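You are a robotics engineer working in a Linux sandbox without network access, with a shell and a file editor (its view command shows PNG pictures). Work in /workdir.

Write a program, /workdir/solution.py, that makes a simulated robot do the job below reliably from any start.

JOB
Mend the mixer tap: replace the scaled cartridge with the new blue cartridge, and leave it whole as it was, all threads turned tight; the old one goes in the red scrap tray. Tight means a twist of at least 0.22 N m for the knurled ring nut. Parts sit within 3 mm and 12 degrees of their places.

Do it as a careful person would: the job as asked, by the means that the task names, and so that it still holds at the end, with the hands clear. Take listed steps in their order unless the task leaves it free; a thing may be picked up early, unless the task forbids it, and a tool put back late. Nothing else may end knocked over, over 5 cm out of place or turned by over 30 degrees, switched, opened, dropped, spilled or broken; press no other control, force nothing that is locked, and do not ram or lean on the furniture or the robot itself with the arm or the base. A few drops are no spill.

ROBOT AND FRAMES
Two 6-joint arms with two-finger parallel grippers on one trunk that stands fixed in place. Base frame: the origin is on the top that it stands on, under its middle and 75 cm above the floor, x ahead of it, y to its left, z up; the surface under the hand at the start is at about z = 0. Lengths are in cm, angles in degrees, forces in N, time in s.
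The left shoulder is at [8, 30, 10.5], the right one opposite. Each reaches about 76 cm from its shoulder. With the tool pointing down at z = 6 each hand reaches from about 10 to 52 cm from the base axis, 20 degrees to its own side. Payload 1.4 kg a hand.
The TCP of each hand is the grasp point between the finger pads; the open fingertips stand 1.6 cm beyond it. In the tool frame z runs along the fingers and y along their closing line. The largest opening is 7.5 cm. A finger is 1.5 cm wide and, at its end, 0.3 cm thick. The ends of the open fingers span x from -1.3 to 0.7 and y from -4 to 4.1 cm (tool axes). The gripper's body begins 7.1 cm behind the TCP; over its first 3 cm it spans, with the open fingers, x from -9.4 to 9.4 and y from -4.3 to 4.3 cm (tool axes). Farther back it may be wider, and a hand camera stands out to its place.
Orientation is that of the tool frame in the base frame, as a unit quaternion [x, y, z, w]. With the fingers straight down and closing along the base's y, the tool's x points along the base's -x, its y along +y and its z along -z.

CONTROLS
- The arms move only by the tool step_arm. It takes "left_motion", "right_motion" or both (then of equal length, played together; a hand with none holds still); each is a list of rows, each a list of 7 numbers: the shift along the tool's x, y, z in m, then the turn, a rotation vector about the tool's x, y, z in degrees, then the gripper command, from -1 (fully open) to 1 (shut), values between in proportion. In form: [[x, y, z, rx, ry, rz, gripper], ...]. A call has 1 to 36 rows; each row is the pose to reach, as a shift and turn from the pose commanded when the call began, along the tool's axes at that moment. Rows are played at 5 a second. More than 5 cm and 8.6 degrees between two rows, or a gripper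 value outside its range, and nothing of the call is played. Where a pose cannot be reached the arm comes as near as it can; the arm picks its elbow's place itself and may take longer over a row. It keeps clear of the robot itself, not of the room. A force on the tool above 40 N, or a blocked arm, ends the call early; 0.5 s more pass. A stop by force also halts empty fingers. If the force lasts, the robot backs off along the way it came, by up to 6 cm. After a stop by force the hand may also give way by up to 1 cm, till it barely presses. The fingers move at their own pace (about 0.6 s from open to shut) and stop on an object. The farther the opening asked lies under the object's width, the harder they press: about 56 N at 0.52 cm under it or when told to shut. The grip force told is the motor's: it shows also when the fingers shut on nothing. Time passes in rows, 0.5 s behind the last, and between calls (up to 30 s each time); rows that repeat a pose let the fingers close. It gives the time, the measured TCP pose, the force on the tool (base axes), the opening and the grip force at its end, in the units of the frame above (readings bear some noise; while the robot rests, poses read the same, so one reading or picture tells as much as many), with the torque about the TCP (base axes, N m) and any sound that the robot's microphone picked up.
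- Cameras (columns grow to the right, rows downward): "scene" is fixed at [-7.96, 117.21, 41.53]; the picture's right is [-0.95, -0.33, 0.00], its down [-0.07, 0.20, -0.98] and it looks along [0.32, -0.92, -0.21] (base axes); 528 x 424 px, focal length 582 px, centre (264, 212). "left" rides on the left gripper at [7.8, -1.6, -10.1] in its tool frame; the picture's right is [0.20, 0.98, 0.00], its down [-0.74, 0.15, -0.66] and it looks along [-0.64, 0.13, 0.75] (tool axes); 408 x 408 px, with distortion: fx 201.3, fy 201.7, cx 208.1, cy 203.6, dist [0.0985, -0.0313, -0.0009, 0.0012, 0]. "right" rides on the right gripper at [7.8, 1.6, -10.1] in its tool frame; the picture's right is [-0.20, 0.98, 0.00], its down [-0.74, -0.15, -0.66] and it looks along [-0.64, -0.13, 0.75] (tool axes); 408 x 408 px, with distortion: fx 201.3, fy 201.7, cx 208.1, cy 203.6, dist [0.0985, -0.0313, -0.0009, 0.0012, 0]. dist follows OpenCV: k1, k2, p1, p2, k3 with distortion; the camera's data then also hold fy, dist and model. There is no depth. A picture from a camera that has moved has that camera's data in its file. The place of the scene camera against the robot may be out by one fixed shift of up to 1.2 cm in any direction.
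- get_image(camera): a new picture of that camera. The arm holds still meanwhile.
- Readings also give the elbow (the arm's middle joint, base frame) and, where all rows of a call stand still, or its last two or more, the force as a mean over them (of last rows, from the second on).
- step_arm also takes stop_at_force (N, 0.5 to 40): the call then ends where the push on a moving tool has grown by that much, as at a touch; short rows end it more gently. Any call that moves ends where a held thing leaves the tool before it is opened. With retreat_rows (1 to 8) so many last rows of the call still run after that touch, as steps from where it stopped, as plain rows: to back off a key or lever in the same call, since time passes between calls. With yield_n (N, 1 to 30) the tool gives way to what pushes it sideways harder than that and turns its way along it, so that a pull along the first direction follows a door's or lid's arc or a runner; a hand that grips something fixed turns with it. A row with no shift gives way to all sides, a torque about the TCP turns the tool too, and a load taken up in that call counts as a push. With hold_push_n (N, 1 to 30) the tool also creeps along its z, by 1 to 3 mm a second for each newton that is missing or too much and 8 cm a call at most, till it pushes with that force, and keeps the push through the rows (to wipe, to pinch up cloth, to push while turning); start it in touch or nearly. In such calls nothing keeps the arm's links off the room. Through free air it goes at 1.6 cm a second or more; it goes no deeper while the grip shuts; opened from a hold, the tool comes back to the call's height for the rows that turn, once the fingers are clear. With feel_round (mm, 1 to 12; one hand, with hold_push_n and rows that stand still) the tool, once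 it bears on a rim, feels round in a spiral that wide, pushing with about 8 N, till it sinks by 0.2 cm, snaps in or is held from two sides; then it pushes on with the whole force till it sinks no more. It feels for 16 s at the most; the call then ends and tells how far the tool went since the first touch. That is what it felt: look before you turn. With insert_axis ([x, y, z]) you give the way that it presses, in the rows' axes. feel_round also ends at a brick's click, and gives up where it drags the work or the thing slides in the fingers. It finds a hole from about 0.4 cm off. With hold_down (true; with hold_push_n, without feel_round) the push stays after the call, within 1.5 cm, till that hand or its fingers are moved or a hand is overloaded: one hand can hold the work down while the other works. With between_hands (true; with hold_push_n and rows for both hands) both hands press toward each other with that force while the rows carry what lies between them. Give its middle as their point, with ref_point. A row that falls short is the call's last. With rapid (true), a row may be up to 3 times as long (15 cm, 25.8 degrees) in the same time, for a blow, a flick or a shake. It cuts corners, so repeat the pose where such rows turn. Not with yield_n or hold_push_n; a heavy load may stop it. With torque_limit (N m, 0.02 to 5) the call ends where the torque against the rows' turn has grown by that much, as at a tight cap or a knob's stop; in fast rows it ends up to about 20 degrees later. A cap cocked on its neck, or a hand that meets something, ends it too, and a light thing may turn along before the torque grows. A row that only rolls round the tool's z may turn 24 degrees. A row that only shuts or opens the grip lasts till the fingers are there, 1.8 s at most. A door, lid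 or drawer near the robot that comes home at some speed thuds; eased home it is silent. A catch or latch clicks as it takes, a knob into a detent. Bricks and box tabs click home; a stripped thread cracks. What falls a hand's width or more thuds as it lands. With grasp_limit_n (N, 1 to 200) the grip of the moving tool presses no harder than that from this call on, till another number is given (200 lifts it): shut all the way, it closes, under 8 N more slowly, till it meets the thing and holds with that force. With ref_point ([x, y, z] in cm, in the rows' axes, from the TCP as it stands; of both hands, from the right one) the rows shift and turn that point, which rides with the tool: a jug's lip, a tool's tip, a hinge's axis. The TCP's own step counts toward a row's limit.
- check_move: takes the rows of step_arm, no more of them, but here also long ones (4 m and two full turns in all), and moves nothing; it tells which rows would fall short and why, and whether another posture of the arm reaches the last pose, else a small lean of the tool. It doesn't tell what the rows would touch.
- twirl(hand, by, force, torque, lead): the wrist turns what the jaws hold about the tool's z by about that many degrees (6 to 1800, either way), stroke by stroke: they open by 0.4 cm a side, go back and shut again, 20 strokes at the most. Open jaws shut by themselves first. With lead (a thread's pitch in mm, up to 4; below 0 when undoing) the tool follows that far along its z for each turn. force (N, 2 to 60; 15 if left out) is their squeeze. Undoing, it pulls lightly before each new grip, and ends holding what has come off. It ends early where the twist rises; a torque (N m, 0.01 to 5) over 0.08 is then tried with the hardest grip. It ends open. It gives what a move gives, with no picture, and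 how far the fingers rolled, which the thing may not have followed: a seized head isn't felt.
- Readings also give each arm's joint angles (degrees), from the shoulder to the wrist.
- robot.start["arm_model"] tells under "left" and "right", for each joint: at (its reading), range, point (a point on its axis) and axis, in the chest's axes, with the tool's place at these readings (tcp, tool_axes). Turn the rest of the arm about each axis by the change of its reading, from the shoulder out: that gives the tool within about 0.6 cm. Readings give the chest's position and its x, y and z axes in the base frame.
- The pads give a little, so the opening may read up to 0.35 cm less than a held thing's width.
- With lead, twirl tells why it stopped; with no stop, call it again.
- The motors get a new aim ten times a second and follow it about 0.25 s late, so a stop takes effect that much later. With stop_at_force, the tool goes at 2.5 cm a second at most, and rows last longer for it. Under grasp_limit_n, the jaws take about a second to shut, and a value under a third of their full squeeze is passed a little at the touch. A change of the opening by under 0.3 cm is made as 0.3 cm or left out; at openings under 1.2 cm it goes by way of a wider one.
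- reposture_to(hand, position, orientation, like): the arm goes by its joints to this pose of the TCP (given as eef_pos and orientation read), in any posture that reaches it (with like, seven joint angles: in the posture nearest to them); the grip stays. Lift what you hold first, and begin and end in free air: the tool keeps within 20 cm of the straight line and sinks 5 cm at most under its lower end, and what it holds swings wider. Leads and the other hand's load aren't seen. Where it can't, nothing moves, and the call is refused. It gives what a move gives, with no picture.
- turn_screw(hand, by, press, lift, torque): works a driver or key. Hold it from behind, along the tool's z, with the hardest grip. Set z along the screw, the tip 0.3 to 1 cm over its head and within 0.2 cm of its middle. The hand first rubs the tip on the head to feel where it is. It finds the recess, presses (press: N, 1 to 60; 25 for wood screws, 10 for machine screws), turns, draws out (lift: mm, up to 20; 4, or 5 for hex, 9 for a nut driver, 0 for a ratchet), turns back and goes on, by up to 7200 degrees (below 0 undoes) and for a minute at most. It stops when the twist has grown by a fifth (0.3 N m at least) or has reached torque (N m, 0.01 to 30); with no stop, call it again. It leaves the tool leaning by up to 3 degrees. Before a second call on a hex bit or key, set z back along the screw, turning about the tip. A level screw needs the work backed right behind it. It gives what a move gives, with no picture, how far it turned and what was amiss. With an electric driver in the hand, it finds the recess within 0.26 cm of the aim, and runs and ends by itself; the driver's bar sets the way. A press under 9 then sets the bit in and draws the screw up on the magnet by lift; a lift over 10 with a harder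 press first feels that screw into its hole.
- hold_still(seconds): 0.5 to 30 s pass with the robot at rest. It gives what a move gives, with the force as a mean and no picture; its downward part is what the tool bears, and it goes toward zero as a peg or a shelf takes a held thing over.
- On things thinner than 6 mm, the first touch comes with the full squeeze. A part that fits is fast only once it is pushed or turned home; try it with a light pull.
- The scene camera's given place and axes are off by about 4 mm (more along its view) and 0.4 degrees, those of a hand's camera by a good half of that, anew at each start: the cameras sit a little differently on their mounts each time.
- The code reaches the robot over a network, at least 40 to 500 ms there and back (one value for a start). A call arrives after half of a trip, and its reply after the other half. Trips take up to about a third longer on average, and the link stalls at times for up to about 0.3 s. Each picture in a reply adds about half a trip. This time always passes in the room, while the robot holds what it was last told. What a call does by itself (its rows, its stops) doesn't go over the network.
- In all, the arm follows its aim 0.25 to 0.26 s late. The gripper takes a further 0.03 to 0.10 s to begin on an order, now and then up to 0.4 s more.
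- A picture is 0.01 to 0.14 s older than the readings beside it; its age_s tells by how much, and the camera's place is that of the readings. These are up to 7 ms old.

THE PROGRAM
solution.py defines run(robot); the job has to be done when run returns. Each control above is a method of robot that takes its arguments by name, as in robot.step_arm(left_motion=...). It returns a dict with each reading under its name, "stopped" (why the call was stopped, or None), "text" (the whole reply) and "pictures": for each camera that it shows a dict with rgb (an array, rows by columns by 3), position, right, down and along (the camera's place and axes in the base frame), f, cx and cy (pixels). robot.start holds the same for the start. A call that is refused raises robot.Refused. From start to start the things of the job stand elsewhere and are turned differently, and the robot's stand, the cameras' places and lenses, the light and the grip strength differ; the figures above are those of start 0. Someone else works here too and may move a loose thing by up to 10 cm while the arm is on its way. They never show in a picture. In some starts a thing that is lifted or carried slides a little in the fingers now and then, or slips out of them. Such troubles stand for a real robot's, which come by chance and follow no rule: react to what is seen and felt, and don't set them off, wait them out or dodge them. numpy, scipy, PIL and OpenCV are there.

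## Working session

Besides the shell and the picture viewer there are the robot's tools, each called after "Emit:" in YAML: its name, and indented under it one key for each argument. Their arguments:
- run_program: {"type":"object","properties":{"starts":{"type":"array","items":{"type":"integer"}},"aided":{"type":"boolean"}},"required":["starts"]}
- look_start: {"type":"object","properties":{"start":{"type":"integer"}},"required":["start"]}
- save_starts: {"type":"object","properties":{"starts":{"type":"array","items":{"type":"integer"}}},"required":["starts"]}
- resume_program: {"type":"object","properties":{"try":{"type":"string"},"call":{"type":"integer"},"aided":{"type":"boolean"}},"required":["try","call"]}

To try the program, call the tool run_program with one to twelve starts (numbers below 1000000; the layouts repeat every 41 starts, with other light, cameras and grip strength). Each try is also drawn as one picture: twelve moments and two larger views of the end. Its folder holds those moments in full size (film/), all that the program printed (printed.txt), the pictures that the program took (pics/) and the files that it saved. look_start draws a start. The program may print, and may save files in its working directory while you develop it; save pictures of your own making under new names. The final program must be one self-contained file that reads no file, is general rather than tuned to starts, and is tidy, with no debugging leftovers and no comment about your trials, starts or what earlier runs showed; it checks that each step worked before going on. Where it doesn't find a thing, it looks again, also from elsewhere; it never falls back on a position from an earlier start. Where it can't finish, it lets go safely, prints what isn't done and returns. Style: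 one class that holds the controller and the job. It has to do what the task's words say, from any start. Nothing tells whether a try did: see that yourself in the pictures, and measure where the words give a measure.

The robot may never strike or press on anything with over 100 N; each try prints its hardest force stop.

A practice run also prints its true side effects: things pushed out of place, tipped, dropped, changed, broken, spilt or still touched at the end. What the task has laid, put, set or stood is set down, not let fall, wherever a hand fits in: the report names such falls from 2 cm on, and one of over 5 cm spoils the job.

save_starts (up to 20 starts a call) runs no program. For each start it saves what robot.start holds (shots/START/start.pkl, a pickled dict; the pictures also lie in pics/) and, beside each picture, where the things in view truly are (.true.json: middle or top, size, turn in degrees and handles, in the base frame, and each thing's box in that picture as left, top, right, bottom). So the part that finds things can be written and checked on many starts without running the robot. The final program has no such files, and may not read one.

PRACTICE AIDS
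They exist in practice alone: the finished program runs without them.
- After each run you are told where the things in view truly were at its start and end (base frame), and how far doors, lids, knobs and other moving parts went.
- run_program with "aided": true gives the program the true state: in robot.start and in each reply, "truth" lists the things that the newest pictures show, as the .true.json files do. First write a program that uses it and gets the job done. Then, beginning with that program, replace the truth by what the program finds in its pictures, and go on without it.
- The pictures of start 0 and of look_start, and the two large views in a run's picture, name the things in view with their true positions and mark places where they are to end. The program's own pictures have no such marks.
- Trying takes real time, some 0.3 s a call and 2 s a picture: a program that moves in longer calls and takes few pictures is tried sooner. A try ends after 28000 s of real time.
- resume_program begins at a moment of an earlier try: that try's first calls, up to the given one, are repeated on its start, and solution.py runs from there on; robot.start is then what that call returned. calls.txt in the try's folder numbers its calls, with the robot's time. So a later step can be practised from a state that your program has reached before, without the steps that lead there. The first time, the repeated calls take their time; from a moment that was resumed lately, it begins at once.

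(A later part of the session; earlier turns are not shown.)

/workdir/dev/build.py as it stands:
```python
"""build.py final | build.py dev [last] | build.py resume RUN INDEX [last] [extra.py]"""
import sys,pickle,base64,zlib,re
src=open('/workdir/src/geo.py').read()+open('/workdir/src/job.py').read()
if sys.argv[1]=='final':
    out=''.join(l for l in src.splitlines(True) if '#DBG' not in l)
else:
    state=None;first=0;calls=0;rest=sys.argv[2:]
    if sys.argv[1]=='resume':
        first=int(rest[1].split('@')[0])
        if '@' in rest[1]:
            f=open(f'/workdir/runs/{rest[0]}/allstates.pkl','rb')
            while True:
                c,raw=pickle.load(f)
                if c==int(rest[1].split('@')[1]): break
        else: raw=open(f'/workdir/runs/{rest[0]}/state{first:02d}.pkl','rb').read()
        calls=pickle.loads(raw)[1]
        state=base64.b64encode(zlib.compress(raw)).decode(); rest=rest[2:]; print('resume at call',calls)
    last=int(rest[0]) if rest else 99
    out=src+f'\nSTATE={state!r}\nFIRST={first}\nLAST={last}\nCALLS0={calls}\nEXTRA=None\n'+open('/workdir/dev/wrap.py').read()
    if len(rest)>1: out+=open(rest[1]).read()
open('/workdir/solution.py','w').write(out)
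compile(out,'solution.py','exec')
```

```bash
cd /workdir && sed -n 940,1339p src/job.py
```

```text
        options = [(abs(lean) + abs(aside), ground, [pinch(spec.radius, side + aside, lean)])
                   for side in (0, 180) for aside in (0, -15, 15) for lean in range(-24, 25, 12)]
        goal = ground @ self.clearest(name, options, spec.width + 2.6)[1][0]
        self.travel(above(goal, 4.5), spec.width + 2.6)
        self.settle(above(goal, max(self.sink(goal, 1.5, TOUCH, 0.0), 0)), 0.2)
        self.take_hold(name, slack=spec.width - 0.6)
        self.held_rest = inv(ground) @ self.loose.pop(name)
        self.glide(above(self.aimed(), 2.0), pace=0.5)
        self.set_down(self.free_lane())

    def turn_up(self, name):
        """Lays the held part down, grips it with the hand leaning one way, and sets it down leaning the other.

        That stands a cartridge up; an inverted part comes onto its edge, and is then pushed over.
        """
        if not PARTS[name].keyed:
            self.held = raised(self.held, 0, -azimuth_of(self.held_rest @ inv(self.held)))
        self.set_down(self.free_lane(turning_grips(name, self.held_rest)))
        pose = self.sight(name)
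        ground, rest = footing(name, pose)
        before, after = turning_grips(name, rest)
        self.grasp(name, inv(pose) @ ground @ before)
        self.glide(above(self.aimed(), 5.0), pace=0.5)
        self.glide(above(ground @ after, 2.6))
        self.picture()  #DBG
        self.touch_down(ground @ after @ self.held)
        self.picture()  #DBG
        self.let_go()
        if 'cartridge' not in name:
            self.push_over(name)

    def push_over(self, name):
        """Rolls a part that stands on its edge onto its underside with the tips of the shut fingers."""
        spec, ground = PARTS[name], footing(name, self.loose[name])[0]
        pivot, spoke = np.array([0.9 - spec.hold, 0, 0]), np.array([spec.height, 0, 1.45 * spec.radius])
        tips = [pivot + spoke + [1.5, 0, 0]]
        tips += [pivot + turn([0, -angle, 0]) @ spoke + UP * angle / 150 for angle in range(0, 76, 15)]
        options = [(lean + min(azimuth % 180, -azimuth % 180) / 10, ground,
                    [frame(tip) @ pinch(0.56, azimuth, lean) for tip in tips])
                   for azimuth in range(0, 360, 30) for lean in range(0, 31, 10)]
        start, *path = (ground @ tool for tool in self.clearest(name, options, 0.0)[1])
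        self.travel(above(start, 2.5), opening=0.0)
        self.settle(start, 0.15)
        self.play([self.leaned(tool) for tool in path], pace=0.25)
        self.glide(above(path[-1], 3.5), pace=1.0)

    def put_by(self, name):
        """Stands a part that is off the tap on the board, whichever way it has fallen."""
        for _ in range(10):
            if not self.holding:
                self.find_part(name)
                pose = self.loose[name]
                if name not in self.astray:
                    return
                if 'cartridge' in name or tilt_of(pose) < 28 or pose[2, 3] > 7:
                    self.gather(name)
                elif slant_of(name, pose) > 10 or not self.is_roomy(name, pose[:3, 3], 3.0):
                    self.carry_clear(name)
                elif attitude(pose) == 'lying':
                    self.push_over(name)
                else:
                    self.gather(name)
            elif tilt_of(self.held_rest) < 1:
                self.set_down(self.free_spot())
                self.astray.discard(name)
                if name != 'new cartridge' and abs(self.turned_away(self.sight(name))) * PARTS[name].keyed < 100:
                    return
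            else:
                self.turn_up(name)
        raise RuntimeError(f'the {name} cannot be stood up')

    # Work on the tap

    def draw_off(self, name):
        """Pulls the held part up until it is clear of the tap."""
        spec, start = PARTS[name], self.aimed()
        rise = spec.seat + spec.guided - (inv(self.arm.places['plate']) @ start @ self.held)[2, 3]
        if self.glide(above(start, rise), pace=0.25) or self.tool()[2, 3] < start[2, 3] + rise - 1.0:
            raise RuntimeError(f'the {name} does not come off')
        del self.fitted[name]
        self.glide(above(start, rise + max(spec.entry + 1.5 - spec.seat - spec.guided, 0)), pace=0.6)
        pic = self.picture()
        self.check_held(pic)
        self.track('plate', pic)

    def strokes(self):
        """The grips on the nut at the two ends of a turning stroke, as azimuths on the tap."""
        tap = self.arm.places['plate']
        middle = bearing_of(tap[:3, 3] - self.arm.base) - yaw_of(tap)
        return middle - 84, middle + 84

    def round_nut(self, start, end, lift):
        """Moves the tool about the nut from one azimuth to another."""
        nut = raised(self.pose_of('nut'), lift)
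        azimuths = np.linspace(start, end, int(abs(end - start) / 15) + 2)[1:]
        self.play([self.leaned(nut @ grip_on('nut', azimuth)) for azimuth in azimuths])

    def wind(self, start, end, lift):
        """Turns the gripped nut in steps till it resists. Gives the twist that it bore over three steps, in N m."""
        way, now, twists, borne = np.sign(end - start), start, [0.0] * 3, 0.0
        while abs(end - now) > 0.5 and borne < 0.5:
            step = way * min(14 if twists[-1] < 0.18 else 3, abs(end - now))
            self.fitted['nut'] += step * PITCH / 360
            self.round_nut(now, now + step, lift)
            now += step
            self.twists.append(-way * self.read('torque')[2])
            twists.append(self.twists[-1] - np.median(self.twists))
            borne = max(borne, twists[-1] if twists[-1] > 0.85 else min(twists[-3:]))
            drift = norm(self.tool()[:2, 3] - self.aimed()[:2, 3])
            note('  step', round(now - start), round(twists[-1], 2), drift)  #DBG
            if drift > 0.9:
                break
        if twists[-1] > 0.18:
            self.round_nut(now, now - way * twists[-1] * 7, lift)
        return borne

    def regrip_nut(self, azimuth):
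        """Opens the fingers, goes round to this azimuth, looks at the nut and grips it again."""
        tap = self.arm.places['plate']
        middle = np.mean(self.strokes())
        self.open(PARTS['nut'].width + 1.8)
        self.round_nut(middle + wrap(azimuth_of(inv(tap) @ self.aimed()) - middle), azimuth, 0.2)
        self.fitted['nut'] = PARTS['nut'].seat + np.clip(self.seat_gap('nut'), 0, 0.6)
        self.settle(self.pose_of('nut') @ grip_on('nut', azimuth), 0.12)
        self.take_hold('nut')

    def nut_is_free(self):
        """Pulls lightly on the nut and tells if it follows."""
        start, before = self.aimed(), self.tool()[2, 3]
        for pull in np.arange(0.2, 2.0, 0.2):
            self.glide(above(start, pull))
            risen, force = self.tool()[2, 3] - before, -self.read('contact_force')[2] - 1.5 * self.arm.drag
            note('  pull', pull, risen, self.read('contact_force'))  #DBG
            if force > 8:
                break
            if risen > 0.6:
                return True
        self.glide(start)
        return False

    def unscrew(self):
        """Turns the nut off its thread, stroke by stroke."""
        low, high = self.strokes()
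        self.grasp('nut', grip_on('nut', low))
        for _ in range(14):
            self.wind(low, high, 0.12)
            if self.nut_is_free():
                tool, nut = self.tool(), self.pose_of('nut')
                self.held = inv(tool) @ raised(nut, tool[2, 3] - (nut @ grip_on('nut', 0))[2, 3])
                return
            self.regrip_nut(low)
        raise RuntimeError('the nut does not come off')

    def take_off(self, name):
        if name == 'nut':
            self.unscrew()
        else:
            self.grasp(name, self.best_grip(name, self.pose_of(name), PARTS[name].guided)[1])
        self.draw_off(name)

    def remove(self, name):
        """Takes a part off the tap and stands it on the board."""
        if name in self.fitted:
            self.take_off(name)
        self.put_by(name)

    def scrap_cost(self, hand):
        """The cheapest way for this hand to take the old cartridge from the tap to the tray: cost, grip and place."""
        self.arm = self.arms[hand]
        places = {**self.arms['right'].places, **self.arms['left'].places, **self.arm.places}
        tray = at_height(levelled(places['tray']), self.arm.table + TRAY_FLOOR)
        outward = tray[:3, 3] - self.arm.base
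        tray[:3, 3] -= outward * [1, 1, 0] / norm(outward) * np.clip(norm(outward) - 40, 0, 2.5)
        tray[1, 3] += np.clip(WALL + 14 - tray[1, 3], 0, 2.5)
        source = raised(places['plate'], PARTS['old cartridge'].seat)
        return (*self.best_grip('old cartridge', source, PARTS['old cartridge'].guided, tray, 3.0), tray)

    def use_hand(self, hand):
        """Changes over to this hand, and calibrates it if that is still to do. The idle arm lifts its forearm."""
        if self.arm.hand != hand:
            self.rest()
            self.play([self.arm.command + PARKING])
            self.arm = self.arms[hand]
            if self.tool()[2, 3] > 2 * CLEAR:
                self.play([self.arm.command - PARKING])
        if not self.arm.calibrated:
            self.calibrate()

    def choose_scrap_hand(self):
        """Keeps the left hand for the old cartridge unless the tray is hard for it to reach."""
        arm, costs = self.arm, {hand: self.scrap_cost(hand)[0] for hand in ('right', 'left')}
        note('scrap costs', costs)  #DBG
        self.arm = arm
        self.use_hand('right' if costs['left'] > max(20, costs['right']) else 'left')

    def scrap(self):
        """Sets the old cartridge down in the tray, and looks whether it is there."""
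        name = 'old cartridge'
        self.use_hand(self.arm.hand)
        if name in self.fitted:
            self.find_flat('tray')
            self.grasp(name, self.scrap_cost(self.arm.hand)[1])
            self.draw_off(name)
        if not self.holding:
            try:
                self.find_part(name)
                self.gather(name)
            except LookupError:
                self.use_hand(self.other_hand())
                raise
        self.find_flat('tray')
        self.set_down(self.best_turn(self.scrap_cost(self.arm.hand)[2], 3.0))
        self.sight(name)
        self.find_flat('tray')
        if self.beyond('tray', middle_of(name, self.loose[name])) > -1.5:
            raise RuntimeError(f'the {name} is not in the tray')

    def aim(self, yaw, height):
        """Holds the part over the tap's axis at this height and looks at both. Gives the pose of its seat."""
        for _ in range(4):
            self.settle(raised(self.arm.places['plate'], height, yaw) @ inv(self.held), 0.15)
            pic = self.picture()
            if not self.check_held(pic) or self.has_slid():
                raise RuntimeError(f'the {self.holding} does not sit right in the fingers')
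            tap = self.tap_in(pic)
            error = step_of(inv(raised(tap, height, yaw)) @ pic.tool @ self.held)
            note('aim', error)  #DBG
            if norm(error[:2]) < 0.25 and abs(error[5]) < 2:
                break
        return raised(tap, PARTS[self.holding].seat, yaw)

    def off_axis(self):
        """By how much the held part's underside is off the tap's axis in a new picture."""
        pic = self.picture()
        tap = self.tap_in(pic)
        return tap[:2, :2] @ (inv(tap) @ pic.tool @ self.held)[:2, 3]

    def put_on(self, name):
        """Lowers the held part onto the tap till it is past every rim. Gives the tool's pose with the part seated.

        Where the part lands on a rim, it is lifted and tried again a little aside, along a spiral.
        """
        spec, tap = PARTS[name], self.arm.places['plate']
        yaw = 0.0 if spec.keyed else yaw_of(inv(tap) @ self.best_turn(raised(tap, spec.seat), spec.guided))
        if name == 'nut':
            yaw = self.strokes()[1] - azimuth_of(inv(self.held))
        if name == 'lever':
            # The fit starts a little nearer to the camera, so that it takes the bevel's outer edge.
            self.held = frame(0.22 * self.arm.mount[:3, 3] / norm(self.arm.mount[:3, 3])) @ self.held
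        self.travel(raised(tap, spec.entry + 1.9, yaw) @ inv(self.held))
        pic = self.picture()
        self.check_held(pic)
        self.tap_in(pic)
        for count in range(12):
            goal = self.aim(yaw, spec.seat + spec.rim + 1.6) @ inv(self.held)
            aside = turn(UP * 137.5 * count)[:2, 0] * 0.06 * np.sqrt(count)
            gap = self.sink(goal, spec.rim + 0.25, TOUCH, watch=lambda: self.off_axis() - aside)
            goal = at_height(self.aimed(), goal[2, 3])
            if name == 'new cartridge' and gap < spec.rim - 0.5:
                gap = self.sink(goal, np.inf, spec.push + count)
            note('landed', name, gap, aside)  #DBG
            if gap < spec.past:
                return goal
            if name == 'new cartridge' and gap < 1.2:
                yaw = -yaw + 4 * (yaw <= 0)
        raise RuntimeError(f'the {name} does not go on')

    def seat_gap(self, name):
        """How far a part on the tap stands above its seat, by a new picture."""
        pic = self.picture()
        seat = raised(self.tap_in(pic), PARTS[name].seat)
        below = [each for each in self.on_tap() if each[0] != name]
        fit = max((match(pic, shape_of(name, seat), raised(seat, gap), (0.06, 0.06, 0.3, 1.5, 1.5, 5), frame(UP), below)
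                   for gap in (0.0, 0.3, 0.6, 1.0, 1.5)), key=lambda each: each.support)
        note('seat gap', name, step_of(inv(seat) @ fit.pose), fit.support)  #DBG
        show(pic, shape_of(name, seat), fit, below)  #DBG
        if fit.support < 0.45:
            raise RuntimeError(f'the {name} is not seen on the tap')
        return (inv(seat) @ fit.pose)[2, 3]

    def press_home(self, name):
        """Presses on a part from above with the fingertips."""
        spec = PARTS[name]
        lift = spec.height + FINGERTIP - spec.hold
        grip = above(self.best_grip(name, raised(self.pose_of(name), lift), 1.0)[1], lift)
        self.come_to(name, above(grip, 1.0), spec.press)
        self.sink(raised(self.arm.places['plate'], spec.seat) @ grip, 0.7, 28)
        self.glide(at_height(self.aimed(), 17.5), pace=1.0)
        self.open(spec.width + 1.4)

    def screw_on(self):
        """Turns the nut onto its thread, stroke by stroke, till it bears well over the twist that counts as tight."""
        low, high = self.strokes()
        self.fitted['nut'] = (inv(self.arm.places['plate']) @ self.tool())[2, 3] - PARTS['nut'].hold
        slips = 0
        for count in range(14):
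            twist = self.wind(high, low, -0.1)
            note('stroke', count, twist)  #DBG
            slips += twist > 0.35
            if twist > 0.5 or slips == 3:
                return
            self.regrip_nut(high)
        raise RuntimeError('the nut does not get tight')

    def refit(self, name):
        """Puts a part on the tap, makes it fast, and looks whether it is in its seat."""
        spec = PARTS[name]
        self.use_hand('left')
        if name in self.fitted:
            self.take_off(name)
        if self.holding or name in self.astray or attitude(self.loose[name]) != 'standing':
            self.put_by(name)
        seat = raised(self.arm.places['plate'], spec.seat)
        self.pick_up(name, self.best_grip(name, self.loose[name], 3.5, seat, spec.guided)[1])
        goal = self.put_on(name)
        self.fitted[name] = spec.seat
        if name == 'nut':
            self.screw_on()
        else:
            if spec.snaps and 'snap' not in self.heard:
                self.sink(goal, np.inf, spec.push)
            self.unload()
        self.fitted[name] = spec.seat
        self.let_go(spec.entry + 2.5 - spec.seat)
        gap = self.seat_gap(name)
        if spec.press is not None and (gap > 0.2 or spec.snaps and 'snap' not in self.heard):
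            self.press_home(name)
            gap = self.seat_gap(name)
        if gap > 0.28:
            self.fitted[name] += gap
            raise RuntimeError(f'the {name} is not in its seat')

    def look_round(self):
        """Finds the tray with the right hand's camera; the tap, the board and the new cartridge with the left one's."""
        if self.arm.hand == 'right':
            self.find_flat('tray')
        self.use_hand('left')
        self.loose['new cartridge'] = self.find_flat('board')[1].pose
        self.find_part('new cartridge')

    def back_off(self):
        """Lets go of a part that is still on the tap, and takes the hand up."""
        if self.holding in self.fitted:
            self.glide(self.tool())
            self.open(PARTS[self.holding].width + 1.4)
        self.glide(self.overhead(self.aimed()), pace=0.6)

    def give_up(self):
        """Sets down what the hand holds, where there is room or else straight below, and takes the hand away."""
        with suppress(*self.troubles):
            self.back_off()
        for find_room in (self.free_spot, self.free_lane):
            with suppress(*self.troubles):
                if self.holding:
                    self.set_down(find_room())
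        with suppress(*self.troubles):
            if self.holding:
                self.sink(at_height(self.aimed(), self.arm.table), np.inf, TOUCH, 0.0)
                self.unload()
                self.let_go()
        with suppress(*self.troubles):
            if not self.holding:
                self.rest()

    def attempt(self, step, *names):
        """Tries a step up to six times. Gives None if it worked, else the last trouble."""
        for count in range(6):
            try:
                if count:
                    self.back_off()
                return step(*names)
            except self.troubles as trouble:
                note('TROUBLE', trouble, [each.name for each in traceback.extract_tb(trouble.__traceback__)][1:])  #DBG
                last = trouble
        return last

    def steps(self):
        """The job as a list of (words, method, arguments)."""
        covers = ('lever', 'collar', 'dome', 'nut')
        return ([('find the tap, the tray and the new cartridge', self.look_round)]
                + [(f'take the {name} off', self.remove, name) for name in covers]
                + [('get a hand to the old cartridge', self.choose_scrap_hand),
                   ('put the old cartridge in the tray', self.scrap)]
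                + [(f'fit the {name}', self.refit, name) for name in ('new cartridge', *covers[::-1])]
                + [('take the hand away', self.rest)])

    def work(self):
        steps = self.steps()
        for index, (_, step, *names) in enumerate(steps):
            if checkpoint(self, index, step, names): continue  #DBG
            trouble = self.attempt(step, *names)
            if trouble:
                self.give_up()
                print(f'Stopped: {trouble}. Not done: ' + '; '.join(words for words, *_ in steps[index:]) + '.')
                return
        print('The tap is mended, and the old cartridge is in the tray.')


def run(robot):
    TapRepair(robot).work()
```

```bash
cd /workdir && cat src/geo.py; cat dev/wrap.py; cat dev/sum.sh
```

```text
"""Replaces the cartridge of a mixer tap.

Lengths are in cm and angles in degrees. Poses are 4 x 4 frames. A part's frame has its origin in the
middle of its underside and z up along its axis; the spout, the lever's handle and the key lie toward -y.
"""
from contextlib import suppress
from itertools import product
from types import SimpleNamespace

import cv2
import numpy as np
from scipy.optimize import least_squares
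from scipy.spatial.transform import Rotation


def square(half, height):
    """The four edges of a level square."""
    corners = [(-half, -half, height), (half, -half, height), (half, half, height), (-half, half, height)]
    return list(zip(corners, corners[1:] + corners[:1]))


# Edges that show in a picture: rings (radius, height, rounding), walls (radius, low, high), lines and slabs.
# Solids that hide what lies behind them: tubes (inner, outer, low, high) and boxes (x, y and z ranges).
CARTRIDGE = dict(
    rings=[(1.22, 0.05, 0), (1.23, 3.07, 0), (0.83, 5.38, 0.15)],
    walls=[(1.24, 0.4, 3.1), (0.83, 3.1, 5.3)],
    lines=square(0.42, 6.82) + square(0.42, 5.4) + [(a, (*a[:2], 6.82)) for a, _ in square(0.42, 5.4)],
    tubes=[(0, 1.23, 0, 3.07), (0, 0.81, 0, 5.38)],
    boxes=[(-0.42, 0.42, -0.42, 0.42, 5, 6.82)])
KEY = [((-0.25, -1.6, 2.4), (0.25, -1.6, 2.4)), ((-0.25, -1.25, 2.95), (0.25, -1.25, 2.95))] + [
    edge for x in (-0.25, 0.25) for edge in (((x, -1.6, 2.4), (x, -1.6, 2.95)), ((x, -1.25, 2.95), (x, -1.6, 2.95)))]
SHAPES = {
    'tap': dict(
        slabs=[(-8.5, 8.5, -10, 7, 0.15, 1.1)],
        rings=[(2.71, 1.63, 0), (2.25, 8.55, 0), (1.59, 9.7, 0), (1.26, 9.72, 0), (1.65, 8.55, 0)],
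        walls=[(1.65, 8.5, 9.7)],
        tubes=[(0, 2.2, 0, 8.5), (1.3, 1.6, 8.4, 9.7)], boxes=[(-1.2, 1.2, -10.7, -2.3, 3, 7.2)]),
    'old cartridge': CARTRIDGE,
    'new cartridge': dict(CARTRIDGE, lines=CARTRIDGE['lines'] + KEY,
                          boxes=CARTRIDGE['boxes'] + [(-0.24, 0.24, -1.6, 0, 2.4, 2.95)]),
    'nut': dict(
        rings=[(2.0, 0.1, 0), (1.99, 1.29, 0), (0.95, 1.38, 0)], walls=[(2.0, 0, 1.35)],
        tubes=[(1.65, 1.97, 0, 1.3), (0.97, 1.97, 1.0, 1.33)]),
    'dome': dict(
        rings=[(2.31, 0.0, 0), (2.32, 2.21, 0.58), (0.96, 2.3, 0)], walls=[(2.32, 0, 1.6)],
        tubes=[(2.05, 2.29, 0, 1.6), (0.97, 2.1, 1.5, 2.0), (0.97, 1.7, 1.9, 2.18)]),
    'collar': dict(
        rings=[(1.32, 0.06, 0), (1.32, 0.9, 0), (0.9, 0.87, 0), (0.9, 0.1, 0)], walls=[(1.32, 0, 0.9)],
        tubes=[(0.93, 1.3, 0, 0.87)]),
    'lever': dict(
        rings=[(1.9, 0.1, 0), (1.6, 2.38, 0)], walls=[(1.9, 0, 1.6)],
        lines=[((-1.0, -1.9, 2.2), (-0.8, -7.15, 1.9)), ((1.0, -1.9, 2.2), (0.8, -7.15, 1.9)),
               ((-0.5, -7.55, 1.9), (0.5, -7.55, 1.9))],
        tubes=[(0, 1.88, 0, 1.6), (0, 1.59, 0, 2.38)], boxes=[(-0.75, 0.75, -7.5, 0, 1.7, 1.9)]),
    'plate': dict(slabs=[(-8.5, 8.5, -8.5, 8.5, 0.15, 1.1)]),
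    'board': dict(slabs=[(-11, 11, -12, 12, 0.1, 1.1)]),
    'tray': dict(lines=square(7.5, 2.2)),
    'fingers': dict(lines=[
        ((x0, side * (3.75 + y0), z0), (x1, side * (3.75 + y1), z1)) for side in (-1, 1)
        for x0, y0, z0, x1, y1, z1 in ((0.47, 0.03, 1.56, -0.77, -0.03, 1.34), (-0.77, -0.03, 1.34, -5.36, 0.26, -3.6),
                                       (0.56, 0.32, 1.26, 0.54, 0.77, -1.2), (0.54, 0.77, -1.2, 0.53, 1.79, -3.59))]),
}
# The dome's wall mirrors what it stands on: its lower edge fades, and the rim of its shoulder shows instead.
SHAPES['standing dome'] = dict(SHAPES['dome'], rings=[(2.3, 1.8, 0), (2.3, 2.21, 0.58), (0.93, 2.3, 0)], walls=[])
SHAPES['inverted dome'] = dict(rings=[(2.3, 0, 0), (2.1, 0, 0), (0.96, 2.2, 0)], tubes=[(2.13, 2.28, 0, 1.6)])
SHAPES['inverted nut'] = dict(SHAPES['nut'], rings=SHAPES['nut']['rings'] + [(1.68, 0, 0), (0.95, 1.1, 0)])
SHAPES['inverted lever'] = dict(SHAPES['lever'], rings=[(1.9, 0, 0)], lines=square(0.45, 0) + [
    ((*a[:2], 1.65), (*b[:2], 1.65)) for a, b in SHAPES['lever']['lines']])
SHAPES['lying nut'], SHAPES['lying new cartridge'] = SHAPES['inverted nut'], CARTRIDGE

# Flat things by their size and by their tint: ranges of log(red / blue) and log(red / green).
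SLABS = {'plate': ((17, 17), (-0.7, -0.18), (-0.45, -0.12)),
         'board': ((22, 24), (0.28, 0.75), (0.06, 0.35)),
         'tray': ((15, 15), (0.6, 3.0), (0.55, 3.0))}

DOWN = np.diag([-1.0, 1.0, -1.0])
UP = np.array([0.0, 0.0, 1.0])


def turn(vector):
    """Rotation matrix of a rotation vector."""
    return cv2.Rodrigues(np.radians(np.asarray(vector, float)))[0]


def frame(place=(0, 0, 0), axes=np.eye(3)):
    result = np.eye(4)
    result[:3, :3], result[:3, 3] = axes, place
    return result


def upright(place, yaw=0.0):
    return frame(place, turn(UP * yaw))


def raised(pose, height, yaw=0.0):
    """The pose moved along and turned about its own z."""
    return pose @ upright(UP * height, yaw)


def nudge(step):
    """Frame of a shift and a rotation vector."""
    return frame(step[:3], turn(step[3:]))


def step_of(move):
    return np.r_[move[:3, 3], Rotation.from_matrix(move[:3, :3]).as_rotvec(degrees=True)]


def inv(pose):
    return frame(-pose[:3, :3].T @ pose[:3, 3], pose[:3, :3].T)


def carry(pose, points):
    """Points that are given in a pose's frame, in the frame that the pose is given in."""
    return np.asarray(points, float) @ pose[:3, :3].T + pose[:3, 3]


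def yaw_of(pose):
    return np.degrees(np.arctan2(pose[1, 0] - pose[0, 1], pose[0, 0] + pose[1, 1]))


def tilt_of(pose):
    return np.degrees(np.arccos(np.clip(pose[2, 2], -1, 1)))


def bearing_of(vector):
    return np.degrees(np.arctan2(vector[1], vector[0]))


def wrap(angle):
    return (angle + 180.0) % 360.0 - 180.0


def norm(vector):
    return float(np.linalg.norm(vector))


def forward(model, joints):
    """The tool's pose at these joint angles, and its Jacobian."""
    axes, shift, lines = np.eye(3), np.zeros(3), []
    for axis, point, angle in zip(model.axis, model.point, joints - model.at):
        at = axes @ point + shift
        lines.append((axes @ axis, at))
        axes = axes @ turn(axis * angle)
        shift = at - axes @ point
    pose = frame(shift, axes) @ model.tool
    spins, points = np.moveaxis(np.array(lines), 1, 0)
    return pose, np.vstack([np.cross(spins, pose[:3, 3] - points).T, spins.T])


def solve(model, pose):
    """Joint angles that give this pose of the tool, or None."""
    joints = model.at.copy()
    bearing = bearing_of(pose[:3, 3] - model.point[0])
    joints[0] += bearing * model.axis[0, 2]
    joints[5] += wrap(yaw_of(pose[:3, :3] @ DOWN) - bearing) * model.axis[5, 2]
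    for _ in range(25):
        now, jacobian = forward(model, joints)
        error = np.r_[pose[:3, 3] - now[:3, 3], cv2.Rodrigues(pose[:3, :3] @ now[:3, :3].T)[0].ravel()]
        if np.abs(error).max() < 3e-4:
            return joints
        change = np.degrees(np.linalg.solve(jacobian.T @ jacobian + 1e-6 * np.eye(6), jacobian.T @ error))
        joints += change * min(1.0, 25 / np.abs(change).max())
    return None


def project(pic, points):
    """Pixels of points that are given in the base frame."""
    local = carry(inv(pic.pose), points)
    depth = np.maximum(local[..., 2], 0.5)
    x, y = local[..., 0] / depth, local[..., 1] / depth
    spread = np.minimum(x * x + y * y, 2.2)
    k1, k2, p1, p2, k3 = pic.dist
    gain = 1 + spread * (k1 + spread * (k2 + spread * k3))
    return np.stack([x * gain + 2 * p1 * x * y + p2 * (spread + 2 * x * x),
                     y * gain + 2 * p2 * x * y + p1 * (spread + 2 * y * y)], -1) * pic.focal + pic.centre


def sample(image, pixels):
    grid = np.float32(pixels if pixels.ndim == 3 else pixels[:, None])
    values = cv2.remap(image, grid, None, cv2.INTER_LINEAR, borderMode=cv2.BORDER_REPLICATE)
    return values if pixels.ndim == 3 else values[:, 0]


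def tint(pic, points):
    """Log of red over blue and of red over green at these points; the gripper's body gives the grey."""
    grey = pic.rgb[-63:-8, 130:290].mean((0, 1))
    colour = np.log((sample(cv2.GaussianBlur(pic.rgb, (0, 0), 1.0), project(pic, points)) + 2) / (grey + 2))
    return colour[..., 0] - colour[..., 2], colour[..., 0] - colour[..., 1]


def outline(shape, eye):
    """Points on a shape's edges as they are seen from eye, and the tangents there."""
    found = []
    bearing, distance = np.arctan2(eye[1], eye[0]), np.hypot(eye[0], eye[1])
    for radius, height, rounding in shape.get('rings', ()):
        theta = np.linspace(0, 2 * np.pi, int(16 + 18 * radius), endpoint=False)
        radial = np.c_[np.cos(theta), np.sin(theta), 0 * theta]
        points, keep = radial * (radius - rounding) + UP * (height - rounding), theta >= 0
        if rounding:
            across, above = ((eye - points) * radial).sum(1), eye[2] - points[:, 2]
            slope = np.arctan2(above, across) - np.arccos(np.minimum(rounding / np.hypot(above, across), 1))
            points = points + rounding * (radial * np.cos(slope)[:, None] + UP * np.sin(slope)[:, None])
            keep = slope > 0
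        found.append((points[keep], np.cross(UP, radial)[keep]))
    for radius, low, high in shape.get('walls', ()):
        heights = np.arange(low + 0.15, high - 0.1, 0.2)[:, None]
        for side in (-1, 1) if distance > radius else ():
            theta = bearing + side * np.arccos(radius / distance)
            found.append((radius * np.array([np.cos(theta), np.sin(theta), 0]) + UP * heights, UP + 0 * heights))
    lines = list(shape.get('lines', ()))
    for x0, x1, y0, y1, low, high in shape.get('slabs', ()):
        corners = np.array([[x0, y0], [x1, y0], [x1, y1], [x0, y1]])
        for a, b in zip(corners, np.roll(corners, -1, 0)):
            height = low if (eye[:2] - a) @ [b[1] - a[1], a[0] - b[0]] > 0 else high
            lines.append(((*a, height), (*b, height)))
    for a, b in np.array(lines, float):
        length = norm(b - a)
        share = np.linspace(0, 1, int(min(length / 0.2, 8 + 2 * length)) + 3)[1:-1, None]
        found.append((a + share * (b - a), (b - a) / length + 0 * share))
    return [np.concatenate(column) for column in zip(*found)]


def inside(shape, points, margin):
    """Which points lie in the shape's solids, grown by margin."""
    x, y, z = np.moveaxis(points, -1, 0)
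    radius, hit = np.hypot(x, y), np.zeros(x.shape, bool)

    def between(low, values, high):
        return (values > low - margin) & (values < high + margin)

    for inner, outer, low, high in shape.get('tubes', ()):
        hit |= between(inner or -np.inf, radius, outer) & between(low, z, high)
    for x0, x1, y0, y1, low, high in shape.get('boxes', ()):
        hit |= between(x0, x, x1) & between(y0, y, y1) & between(low, z, high)
    return hit


def in_gripper(points, opening, margin):
    """Which points, given in the tool's frame, lie in a finger or in the gripper's body, grown by margin."""
    x, y, z = np.moveaxis(points, -1, 0)
    back, out = 1.56 - z, np.abs(y) - opening / 2
    finger = ((back > -margin) & (out > -margin) & (out < 0.3 + margin + 0.2 * back + 0.25 * np.maximum(back - 2.7, 0))
              & (x < 0.55 + margin) & (x > -0.6 - margin - 0.95 * np.minimum(back, 6)))
    return finger & (back < 9) | (z < -5.5) & (x < 1.2) & (x > -9.4) & (np.abs(y) < 8)


def visible(pic, points, own=(), others=()):
    """Which points are in the picture and hidden neither by the gripper nor by a (name, pose) pair."""
    toward = pic.pose[:3, 3] - points
    distance = np.linalg.norm(toward, axis=1)[:, None]
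    toward = toward / distance
    pixels = project(pic, points)
    clear = (pixels > 4).all(1) & (pixels < np.array(pic.rgb.shape[1::-1]) - 5).all(1)
    near = pic.pose[:3, 3] - np.minimum(np.arange(6, 17, 0.25), distance)[..., None] * toward[:, None]
    clear &= ~in_gripper(carry(inv(pic.tool), near), pic.opening, 0.12).any(1)
    if own or others:
        rays = points[:, None] + np.r_[np.arange(0.1, 3, 0.1), np.arange(3, 22, 0.35)][:, None] * toward[:, None]
        for group, margin in ((own, -0.03), (others, 0.15)):
            for name, pose in group:
                clear &= ~inside(SHAPES[name], carry(inv(pose), rays), margin).any(1)
    return clear


def seen_edges(pic, stack, pose, others=()):
    """Visible edge points and their tangents, in the pose's frame, of shapes stacked as {name: height}."""
    own = [(name, raised(pose, height)) for name, height in stack.items()]
    found = []
    for (name, at), height in zip(own, stack.values()):
        points, tangents = outline(SHAPES[name], carry(inv(at), pic.pose[:3, 3]))
        keep = visible(pic, carry(at, points), own, others) | (name == 'fingers')
        found.append((points[keep] + UP * height, tangents[keep]))
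    return [np.concatenate(column) for column in zip(*found)]


def pixels_and_normals(pic, pose, points, tangents):
    """Where edge points lie in a picture, and the directions across the edges there."""
    pixels = project(pic, carry(pose, points))
    along = project(pic, carry(pose, points + 0.01 * tangents)) - pixels
    return pixels, along @ [[0, 1], [-1, 0]] / (np.linalg.norm(along, axis=1)[:, None] + 1e-9)


def nearest_edges(pic, pixels, normals, reach):
    """How far along each normal the likeliest edge lies, and how clear it is, from 0 to 1."""
    offsets = np.arange(-2 * np.ceil(reach) - 4, 2 * np.ceil(reach) + 5) / 2
    across, along = pixels[:, None] + offsets[:, None] * normals[:, None], (normals @ [[0, 1], [-1, 0]])[:, None]
    colour = sum(sample(pic.rgb, across + k * along) for k in (-1.2, 0, 1.2)) / 3
    slope = np.linalg.norm(colour[:, 3:] - colour[:, :-3], axis=2)
    before, peak, after = slope[:, :-2], slope[:, 1:-1], slope[:, 2:]
    offsets = (offsets[4:-1] + offsets[1:-4]) / 2
    strength = peak / (3 * np.sqrt((colour[:, 4:-1] + colour[:, 1:-4]).mean(2) / 2 + 8))
    clarity = np.where((peak >= before) & (peak > after), strength ** 2 / (strength ** 2 + 0.25), 0)
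    nearness = np.exp(-0.5 * (offsets / (0.6 * reach)) ** 2)
    best = np.arange(len(pixels)), (clarity * np.sqrt(strength) * nearness).argmax(1)
    refined = offsets + np.clip(0.25 * (before - after) / np.minimum(before - 2 * peak + after, -1e-4), -0.5, 0.5)
    return refined[best], clarity[best]


def edge_maps(rgb):
    """How clear an edge each pixel has across each of eight directions."""
    tone = cv2.GaussianBlur(np.sqrt(rgb + 8), (0, 0), 0.8)
    dx, dy = cv2.Sobel(tone, -1, 1, 0) / 8, cv2.Sobel(tone, -1, 0, 1) / 8
    xx, xy, yy = (dx * dx).sum(2), (dx * dy).sum(2), (dy * dy).sum(2)
    maps = []
    for theta in np.arange(8) * np.pi / 8:
        power = np.float32(xx * np.cos(theta) ** 2 + xy * np.sin(2 * theta) + yy * np.sin(theta) ** 2)
        clarity = power ** 2 / (xx + yy + 0.12) ** 2
        maps.append(clarity - 0.7 * cv2.blur(clarity, (9, 9)))
    return np.array(maps)


def best_shift(pic, pixels, normals, reach):
    """The shift of an outline, up to reach pixels, that lays it best on the picture's edges, and its score."""
    steps = np.arange(-reach, reach + 1)
    kinds = np.round(np.arctan2(normals[:, 1], normals[:, 0]) * 8 / np.pi).astype(int) % 8
    columns, rows = (np.clip(np.round(pixels[:, k, None]).astype(int) + steps, 0, pic.rgb.shape[1 - k] - 1)
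                     for k in (0, 1))
    scores = pic.edges[kinds[:, None, None], rows[:, :, None], columns[:, None, :]].mean(0)
    scores *= 1 - 0.1 * (steps[:, None] ** 2 + steps ** 2) / (reach + 1) ** 2
    row, column = np.unravel_index(scores.argmax(), scores.shape)
    return np.array([steps[column], steps[row]]), float(scores.max())


def match(pic, stack, guess, spread, centre=np.eye(4), others=(), search=0, reaches=(3, 2, 1.5, 1.5)):
    """Fits the pose of a stack of shapes to a picture, starting from a guess with the given spread.

    The spread holds for shifts along and turns about the axes of centre, a frame within the stack.
    Gives the pose, the share of its edges that the picture bears out, by how many edge points the picture
    speaks for it rather than against it (the weakest direction counts most), and the fit's information matrix.
    """
    prior = np.diag(np.asarray(spread, float) ** -2)
    state, pose = np.zeros(6), guess
    for stage, reach in enumerate((1.5,) * bool(search) + tuple(reaches)):
        points, tangents = seen_edges(pic, stack, pose, others)
        if len(points) < 12:
            return SimpleNamespace(pose=guess, support=0.0, score=0.0, information=prior)
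        pixels, normals = pixels_and_normals(pic, pose, points, tangents)
        if search and not stage:
            gaps, clarity = normals @ best_shift(pic, pixels, normals, search)[0], np.ones(len(points))
        else:
            gaps, clarity = nearest_edges(pic, pixels, normals, reach)
        moved = [project(pic, carry(pose @ centre @ nudge(step) @ inv(centre), points)) for step in 0.01 * np.eye(6)]
        slopes = np.array([((there - pixels) * normals).sum(1) for there in moved]).T / 0.01
        noise, change = max(0.3, reach / 5), np.zeros(6)
        for softness in (8, 4, 2, 1.5, 1.5, 1.5):
            weights = clarity / (1 + ((gaps - slopes @ change) / (noise * softness)) ** 2) ** 2 / (6 * noise ** 2)
            if search and not stage:
                weights = clarity
            information = slopes.T * weights @ slopes + prior
            change = np.linalg.solve(information, slopes.T * weights @ gaps - prior @ state)
        state += change
        pose = guess @ centre @ nudge(state) @ inv(centre)
    gaps = gaps - slopes @ change
    evidence = np.linalg.eigvalsh(normals.T * (clarity * np.exp(-0.5 * gaps ** 2) - 0.4) @ normals)
    return SimpleNamespace(pose=pose, support=float(np.mean((np.abs(gaps) < 0.75) & (clarity > 0.3))),
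                           score=float(evidence @ [1.5, 0.5]), information=information)


def match_all(pics, stack, pose, centre, others):
    """Fits one pose to several pictures. Gives it, and the fit to each picture."""
    for _ in range(3):
        fits = [match(pic, stack, pose, (0.3, 0.3, 0.3, 2, 2, 2), centre, others, 4) for pic in pics]
        good = [fit for fit in fits if fit.support > 0.45]
        if len(good) < 2:
            break
        weights = [np.linalg.inv(np.linalg.inv(fit.information) + np.diag([0.08] * 3 + [0.5] * 3) ** 2) for fit in good]
        pulls = [weight @ step_of(inv(pose @ centre) @ fit.pose @ centre) for weight, fit in zip(weights, good)]
        pose = pose @ centre @ nudge(np.linalg.solve(sum(weights), sum(pulls))) @ inv(centre)
    return pose, fits


def find_slab(pic, name, others=()):
    """Looks for a flat thing by its tint and size. Gives its middle as a pose, and a score up to 1."""
    size, warm_range, red_range = SLABS[name]
    cell = 0.75
    grid = np.stack(np.meshgrid(np.arange(0, 53, cell), np.arange(-55, 72, cell), [1.1], indexing='ij'), -1)[:, :, 0]
    warm, red = tint(pic, grid)
    like = (warm > warm_range[0]) & (warm < warm_range[1]) & (red > red_range[0]) & (red < red_range[1])
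    known = visible(pic, grid.reshape(-1, 3), others=others).reshape(like.shape)
    votes = np.float32(np.where(like, 1, -1) * known)
    offsets = np.stack(np.meshgrid(*[np.arange(-26, 27) * cell] * 2, indexing='ij'), -1)
    best = (-1.0, None)
    for yaw in range(-180, 0, 3):
        beyond = (np.abs(offsets @ turn(UP * yaw)[:2, :2]) - np.array(size) / 2).max(-1)
        inner, band = beyond < 0, (beyond >= 0) & (beyond < 2)
        kernel = np.float32(inner / inner.sum() - band / band.sum())
        scores = cv2.filter2D(votes, -1, kernel, borderType=cv2.BORDER_CONSTANT) / 2
        if scores.max() > best[0]:
            best = float(scores.max()), upright(grid.reshape(-1, 3)[scores.argmax()] * [1, 1, 0], yaw)
    return best[1], best[0]


def odd_spots(pic, height, others, contrast):
    """Places at this height where the picture stands out from its wider surroundings, the clearest first."""
    tone = np.uint8(np.sqrt(cv2.GaussianBlur(pic.rgb, (0, 0), 1.0) + 8) * 15)
    oddness = cv2.GaussianBlur(np.linalg.norm(np.float32(tone) - cv2.medianBlur(tone, 45), axis=2), (0, 0), 3.0)
    grid = np.stack(np.meshgrid(np.arange(-6.0, 56), np.arange(-44.0, 76), [height]), -1).reshape(-1, 3)
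    grid = grid[np.linalg.norm(grid - pic.pose[:3, 3], axis=1) < 46]
    grid = grid[visible(pic, grid, others=others)]
    values, spots = sample(oddness, project(pic, grid)) if len(grid) else np.zeros(0), []
    for index in np.argsort(-values)[:(values > contrast).sum()]:
        if all(norm(grid[index] - spot) > 3.2 for spot in spots):
            spots.append(grid[index])
    return spots


def key_turn(pic, pose):
    """By how much the new cartridge is turned from this pose, going by its pale key. None if the key does not show."""
    key = np.array([(x, y, z) for x in (-0.16, 0, 0.16) for y, z in ((-1.6, 2.55), (-1.6, 2.8), (-1.45, 2.95))])
    yaws = np.arange(-180, 180, 2)
    points = np.concatenate([carry(raised(pose, 0, yaw), key) for yaw in yaws])
    shown = visible(pic, points, [('old cartridge', pose)]).reshape(len(yaws), -1)
    paleness = np.log(sample(pic.rgb, project(pic, points)).min(1) + 8).reshape(shown.shape)
    contrast = paleness - np.maximum(np.roll(paleness, 12, 0), np.roll(paleness, -12, 0))
    scores = (contrast * shown).mean(1)
    return yaws[scores.argmax()] if scores.max() > 0.28 else None


# ---- development wrapper ----
import pickle, base64, zlib, traceback, time as _time, os
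np.set_printoptions(suppress=True, precision=2, linewidth=220)
_LOG = open('log.txt', 'w')
_S = SimpleNamespace(calls=CALLS0, truth=None, n=0, job=None, drop=None)
def note(*a):
    _LOG.write(' '.join(f'{x:.2f}' if isinstance(x, (float, np.floating)) else str(x) for x in a) + '\n'); _LOG.flush()
def trace(job, rows):
    r = job.reading; a = job.arm
    extra = [l for l in r['text'].split('\n') if l.strip() and not l.startswith(('left_', 'right_', 'chest', 'time', 'left joints', 'right joints', 'truth'))]
    want = job.pose_at(a.command - a.bias); got = job.tool()
    note(f'    #{_S.calls} t{r["time"]} n{rows} {a.hand[0]}', want[:3, 3], 'err', got[:3, 3] - want[:3, 3], np.round(step_of(got @ inv(want))[3:], 1), 'F', r[a.hand + '_contact_force'], 'T', r[a.hand + '_torque'], 'w', r[a.hand + '_grip_width'], r[a.hand + '_gripper_force'], r['stopped'] or '', extra or '')
def show(pic, stack, fit, others=()):
    _S.n += 1
    p = {k: v for k, v in vars(pic).items() if k != 'edges'}; p['rgb'] = np.uint8(p['rgb'])
    pickle.dump(dict(pic=p, stack=dict(stack), fit=fit and vars(fit), others=list(others), truth=_S.truth, call=_S.calls, holding=_S.job and _S.job.holding), open(f'fit{_S.n:03d}_{(list(stack) or ["sea"])[-1].split()[-1 if "ca" not in (list(stack) or [""])[-1] else -2][:3]}.pkl', 'wb'))
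    note(f'      [fit{_S.n:03d}]')
class _Robot:
    def __init__(s, r): s._r = r; s.start = r.start; s.Refused = r.Refused; s._last = None
    def __getattr__(s, k):
        def f(**kw):
            if _S.job is not None: _ALL.write(pickle.dumps((_S.calls, snapshot(_S.job)))); _ALL.flush()
            if _S.drop is not None and k == 'step_arm' and _S.job.holding and _S.job.holding not in _S.job.fitted:
                key = _S.job.arm.hand + '_motion'; rows = kw[key]
                if _S.drop < len(rows):
                    cut = _S.drop; _S.drop = None
                    rows = rows[:cut] + [r[:6] + [-0.6] for r in (rows[cut:] + rows[-1:] * 2)[:2]]
                    s._r.step_arm(**{key: rows})
                    out = s._r.step_arm(**{key: [[0, 0, 0, 0, 0, 0, 1]] * 5}); _S.calls += 2
                    out['stopped'] = 'DROPPED'; note('DROP', _S.job.holding, out[_S.job.arm.hand + '_eef_pos'])
                    return out
                _S.drop -= len(rows)
            out = getattr(s._r, k)(**kw); _S.calls += 1
            t = out.get('truth')
            if t and k == 'get_image':
                t = t['things'] if isinstance(t, dict) else t
                _S.truth = t
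                cur = {x['name']: (tuple(x['centre']), x['yaw'], x['tilt']) for x in t if 'centre' in x and 'yaw' in x and 'tilt' in x}
                s._last = s._last or {}
                ch = {n: v for n, v in cur.items() if s._last.get(n) != v}; s._last.update(cur)
                if ch: note('      truth', '; '.join(f'{n.split()[-2][:5]}.{n.split()[-1][:4]} {list(v[0])} y{v[1]:.0f} t{v[2]}' for n, v in ch.items()))
            return out
        return f
_ALL = open('allstates.pkl', 'wb')
def snapshot(job):
    st = {k: v for k, v in vars(job).items() if k not in ('robot', 'reading', 'troubles')}
    keep = {h: a.pictures for h, a in job.arms.items()}
    for a in job.arms.values(): a.pictures = []
    raw = pickle.dumps((st, _S.calls, {k: v for k, v in job.reading.items() if k not in ('pictures', 'truth')}))
    for h, a in job.arms.items(): a.pictures = keep[h]
    return raw
def checkpoint(job, index, step, names):
    if index < FIRST: return True
    if index > LAST + 1: return True
    note('=====', index, step.__name__, names, 'call', _S.calls, 'cpu', _time.process_time())
    open(f'state{index:02d}.pkl', 'wb').write(snapshot(job))
    return index > LAST
def run(robot):
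    r = _Robot(robot)
    try:
        if STATE:
            job = TapRepair.__new__(TapRepair); st, _, reading = pickle.loads(zlib.decompress(base64.b64decode(STATE)))
            vars(job).update(st); job.robot = r; job.reading = reading
            vars(job).setdefault('tried_grips', []); job.troubles = RuntimeError, LookupError, np.linalg.LinAlgError, robot.Refused
            for a in job.arms.values(): vars(a).setdefault('calibrated', bool(a.offset.any()))
        else:
            job = TapRepair(r)
        _S.job = job
        EXTRA(job) if EXTRA else job.work()
    except Exception:
        note(traceback.format_exc()); print(traceback.format_exc()[-700:])
    note('END call', _S.calls, 'cpu', _time.process_time())
for r in /workdir/runs/$1_start*; do n=$(basename $r); printf "== $n: "; grep -E 'TROUBLE|^stroke [0-9]+ (0\.[2-9]|1)|^landed' $r/log.txt | sed 's/\[[^]]*\]//; s/landed //' | awk '{printf "%s; ", $0} END{print ""}' | cut -c1-700; done
```

```bash
cd /workdir && python3 dev/build.py dev && df -h . | tail -1 && du -sh runs
```

```text
/dev/vda        252G  9.5G   72G  12% /
8.1G	runs
```

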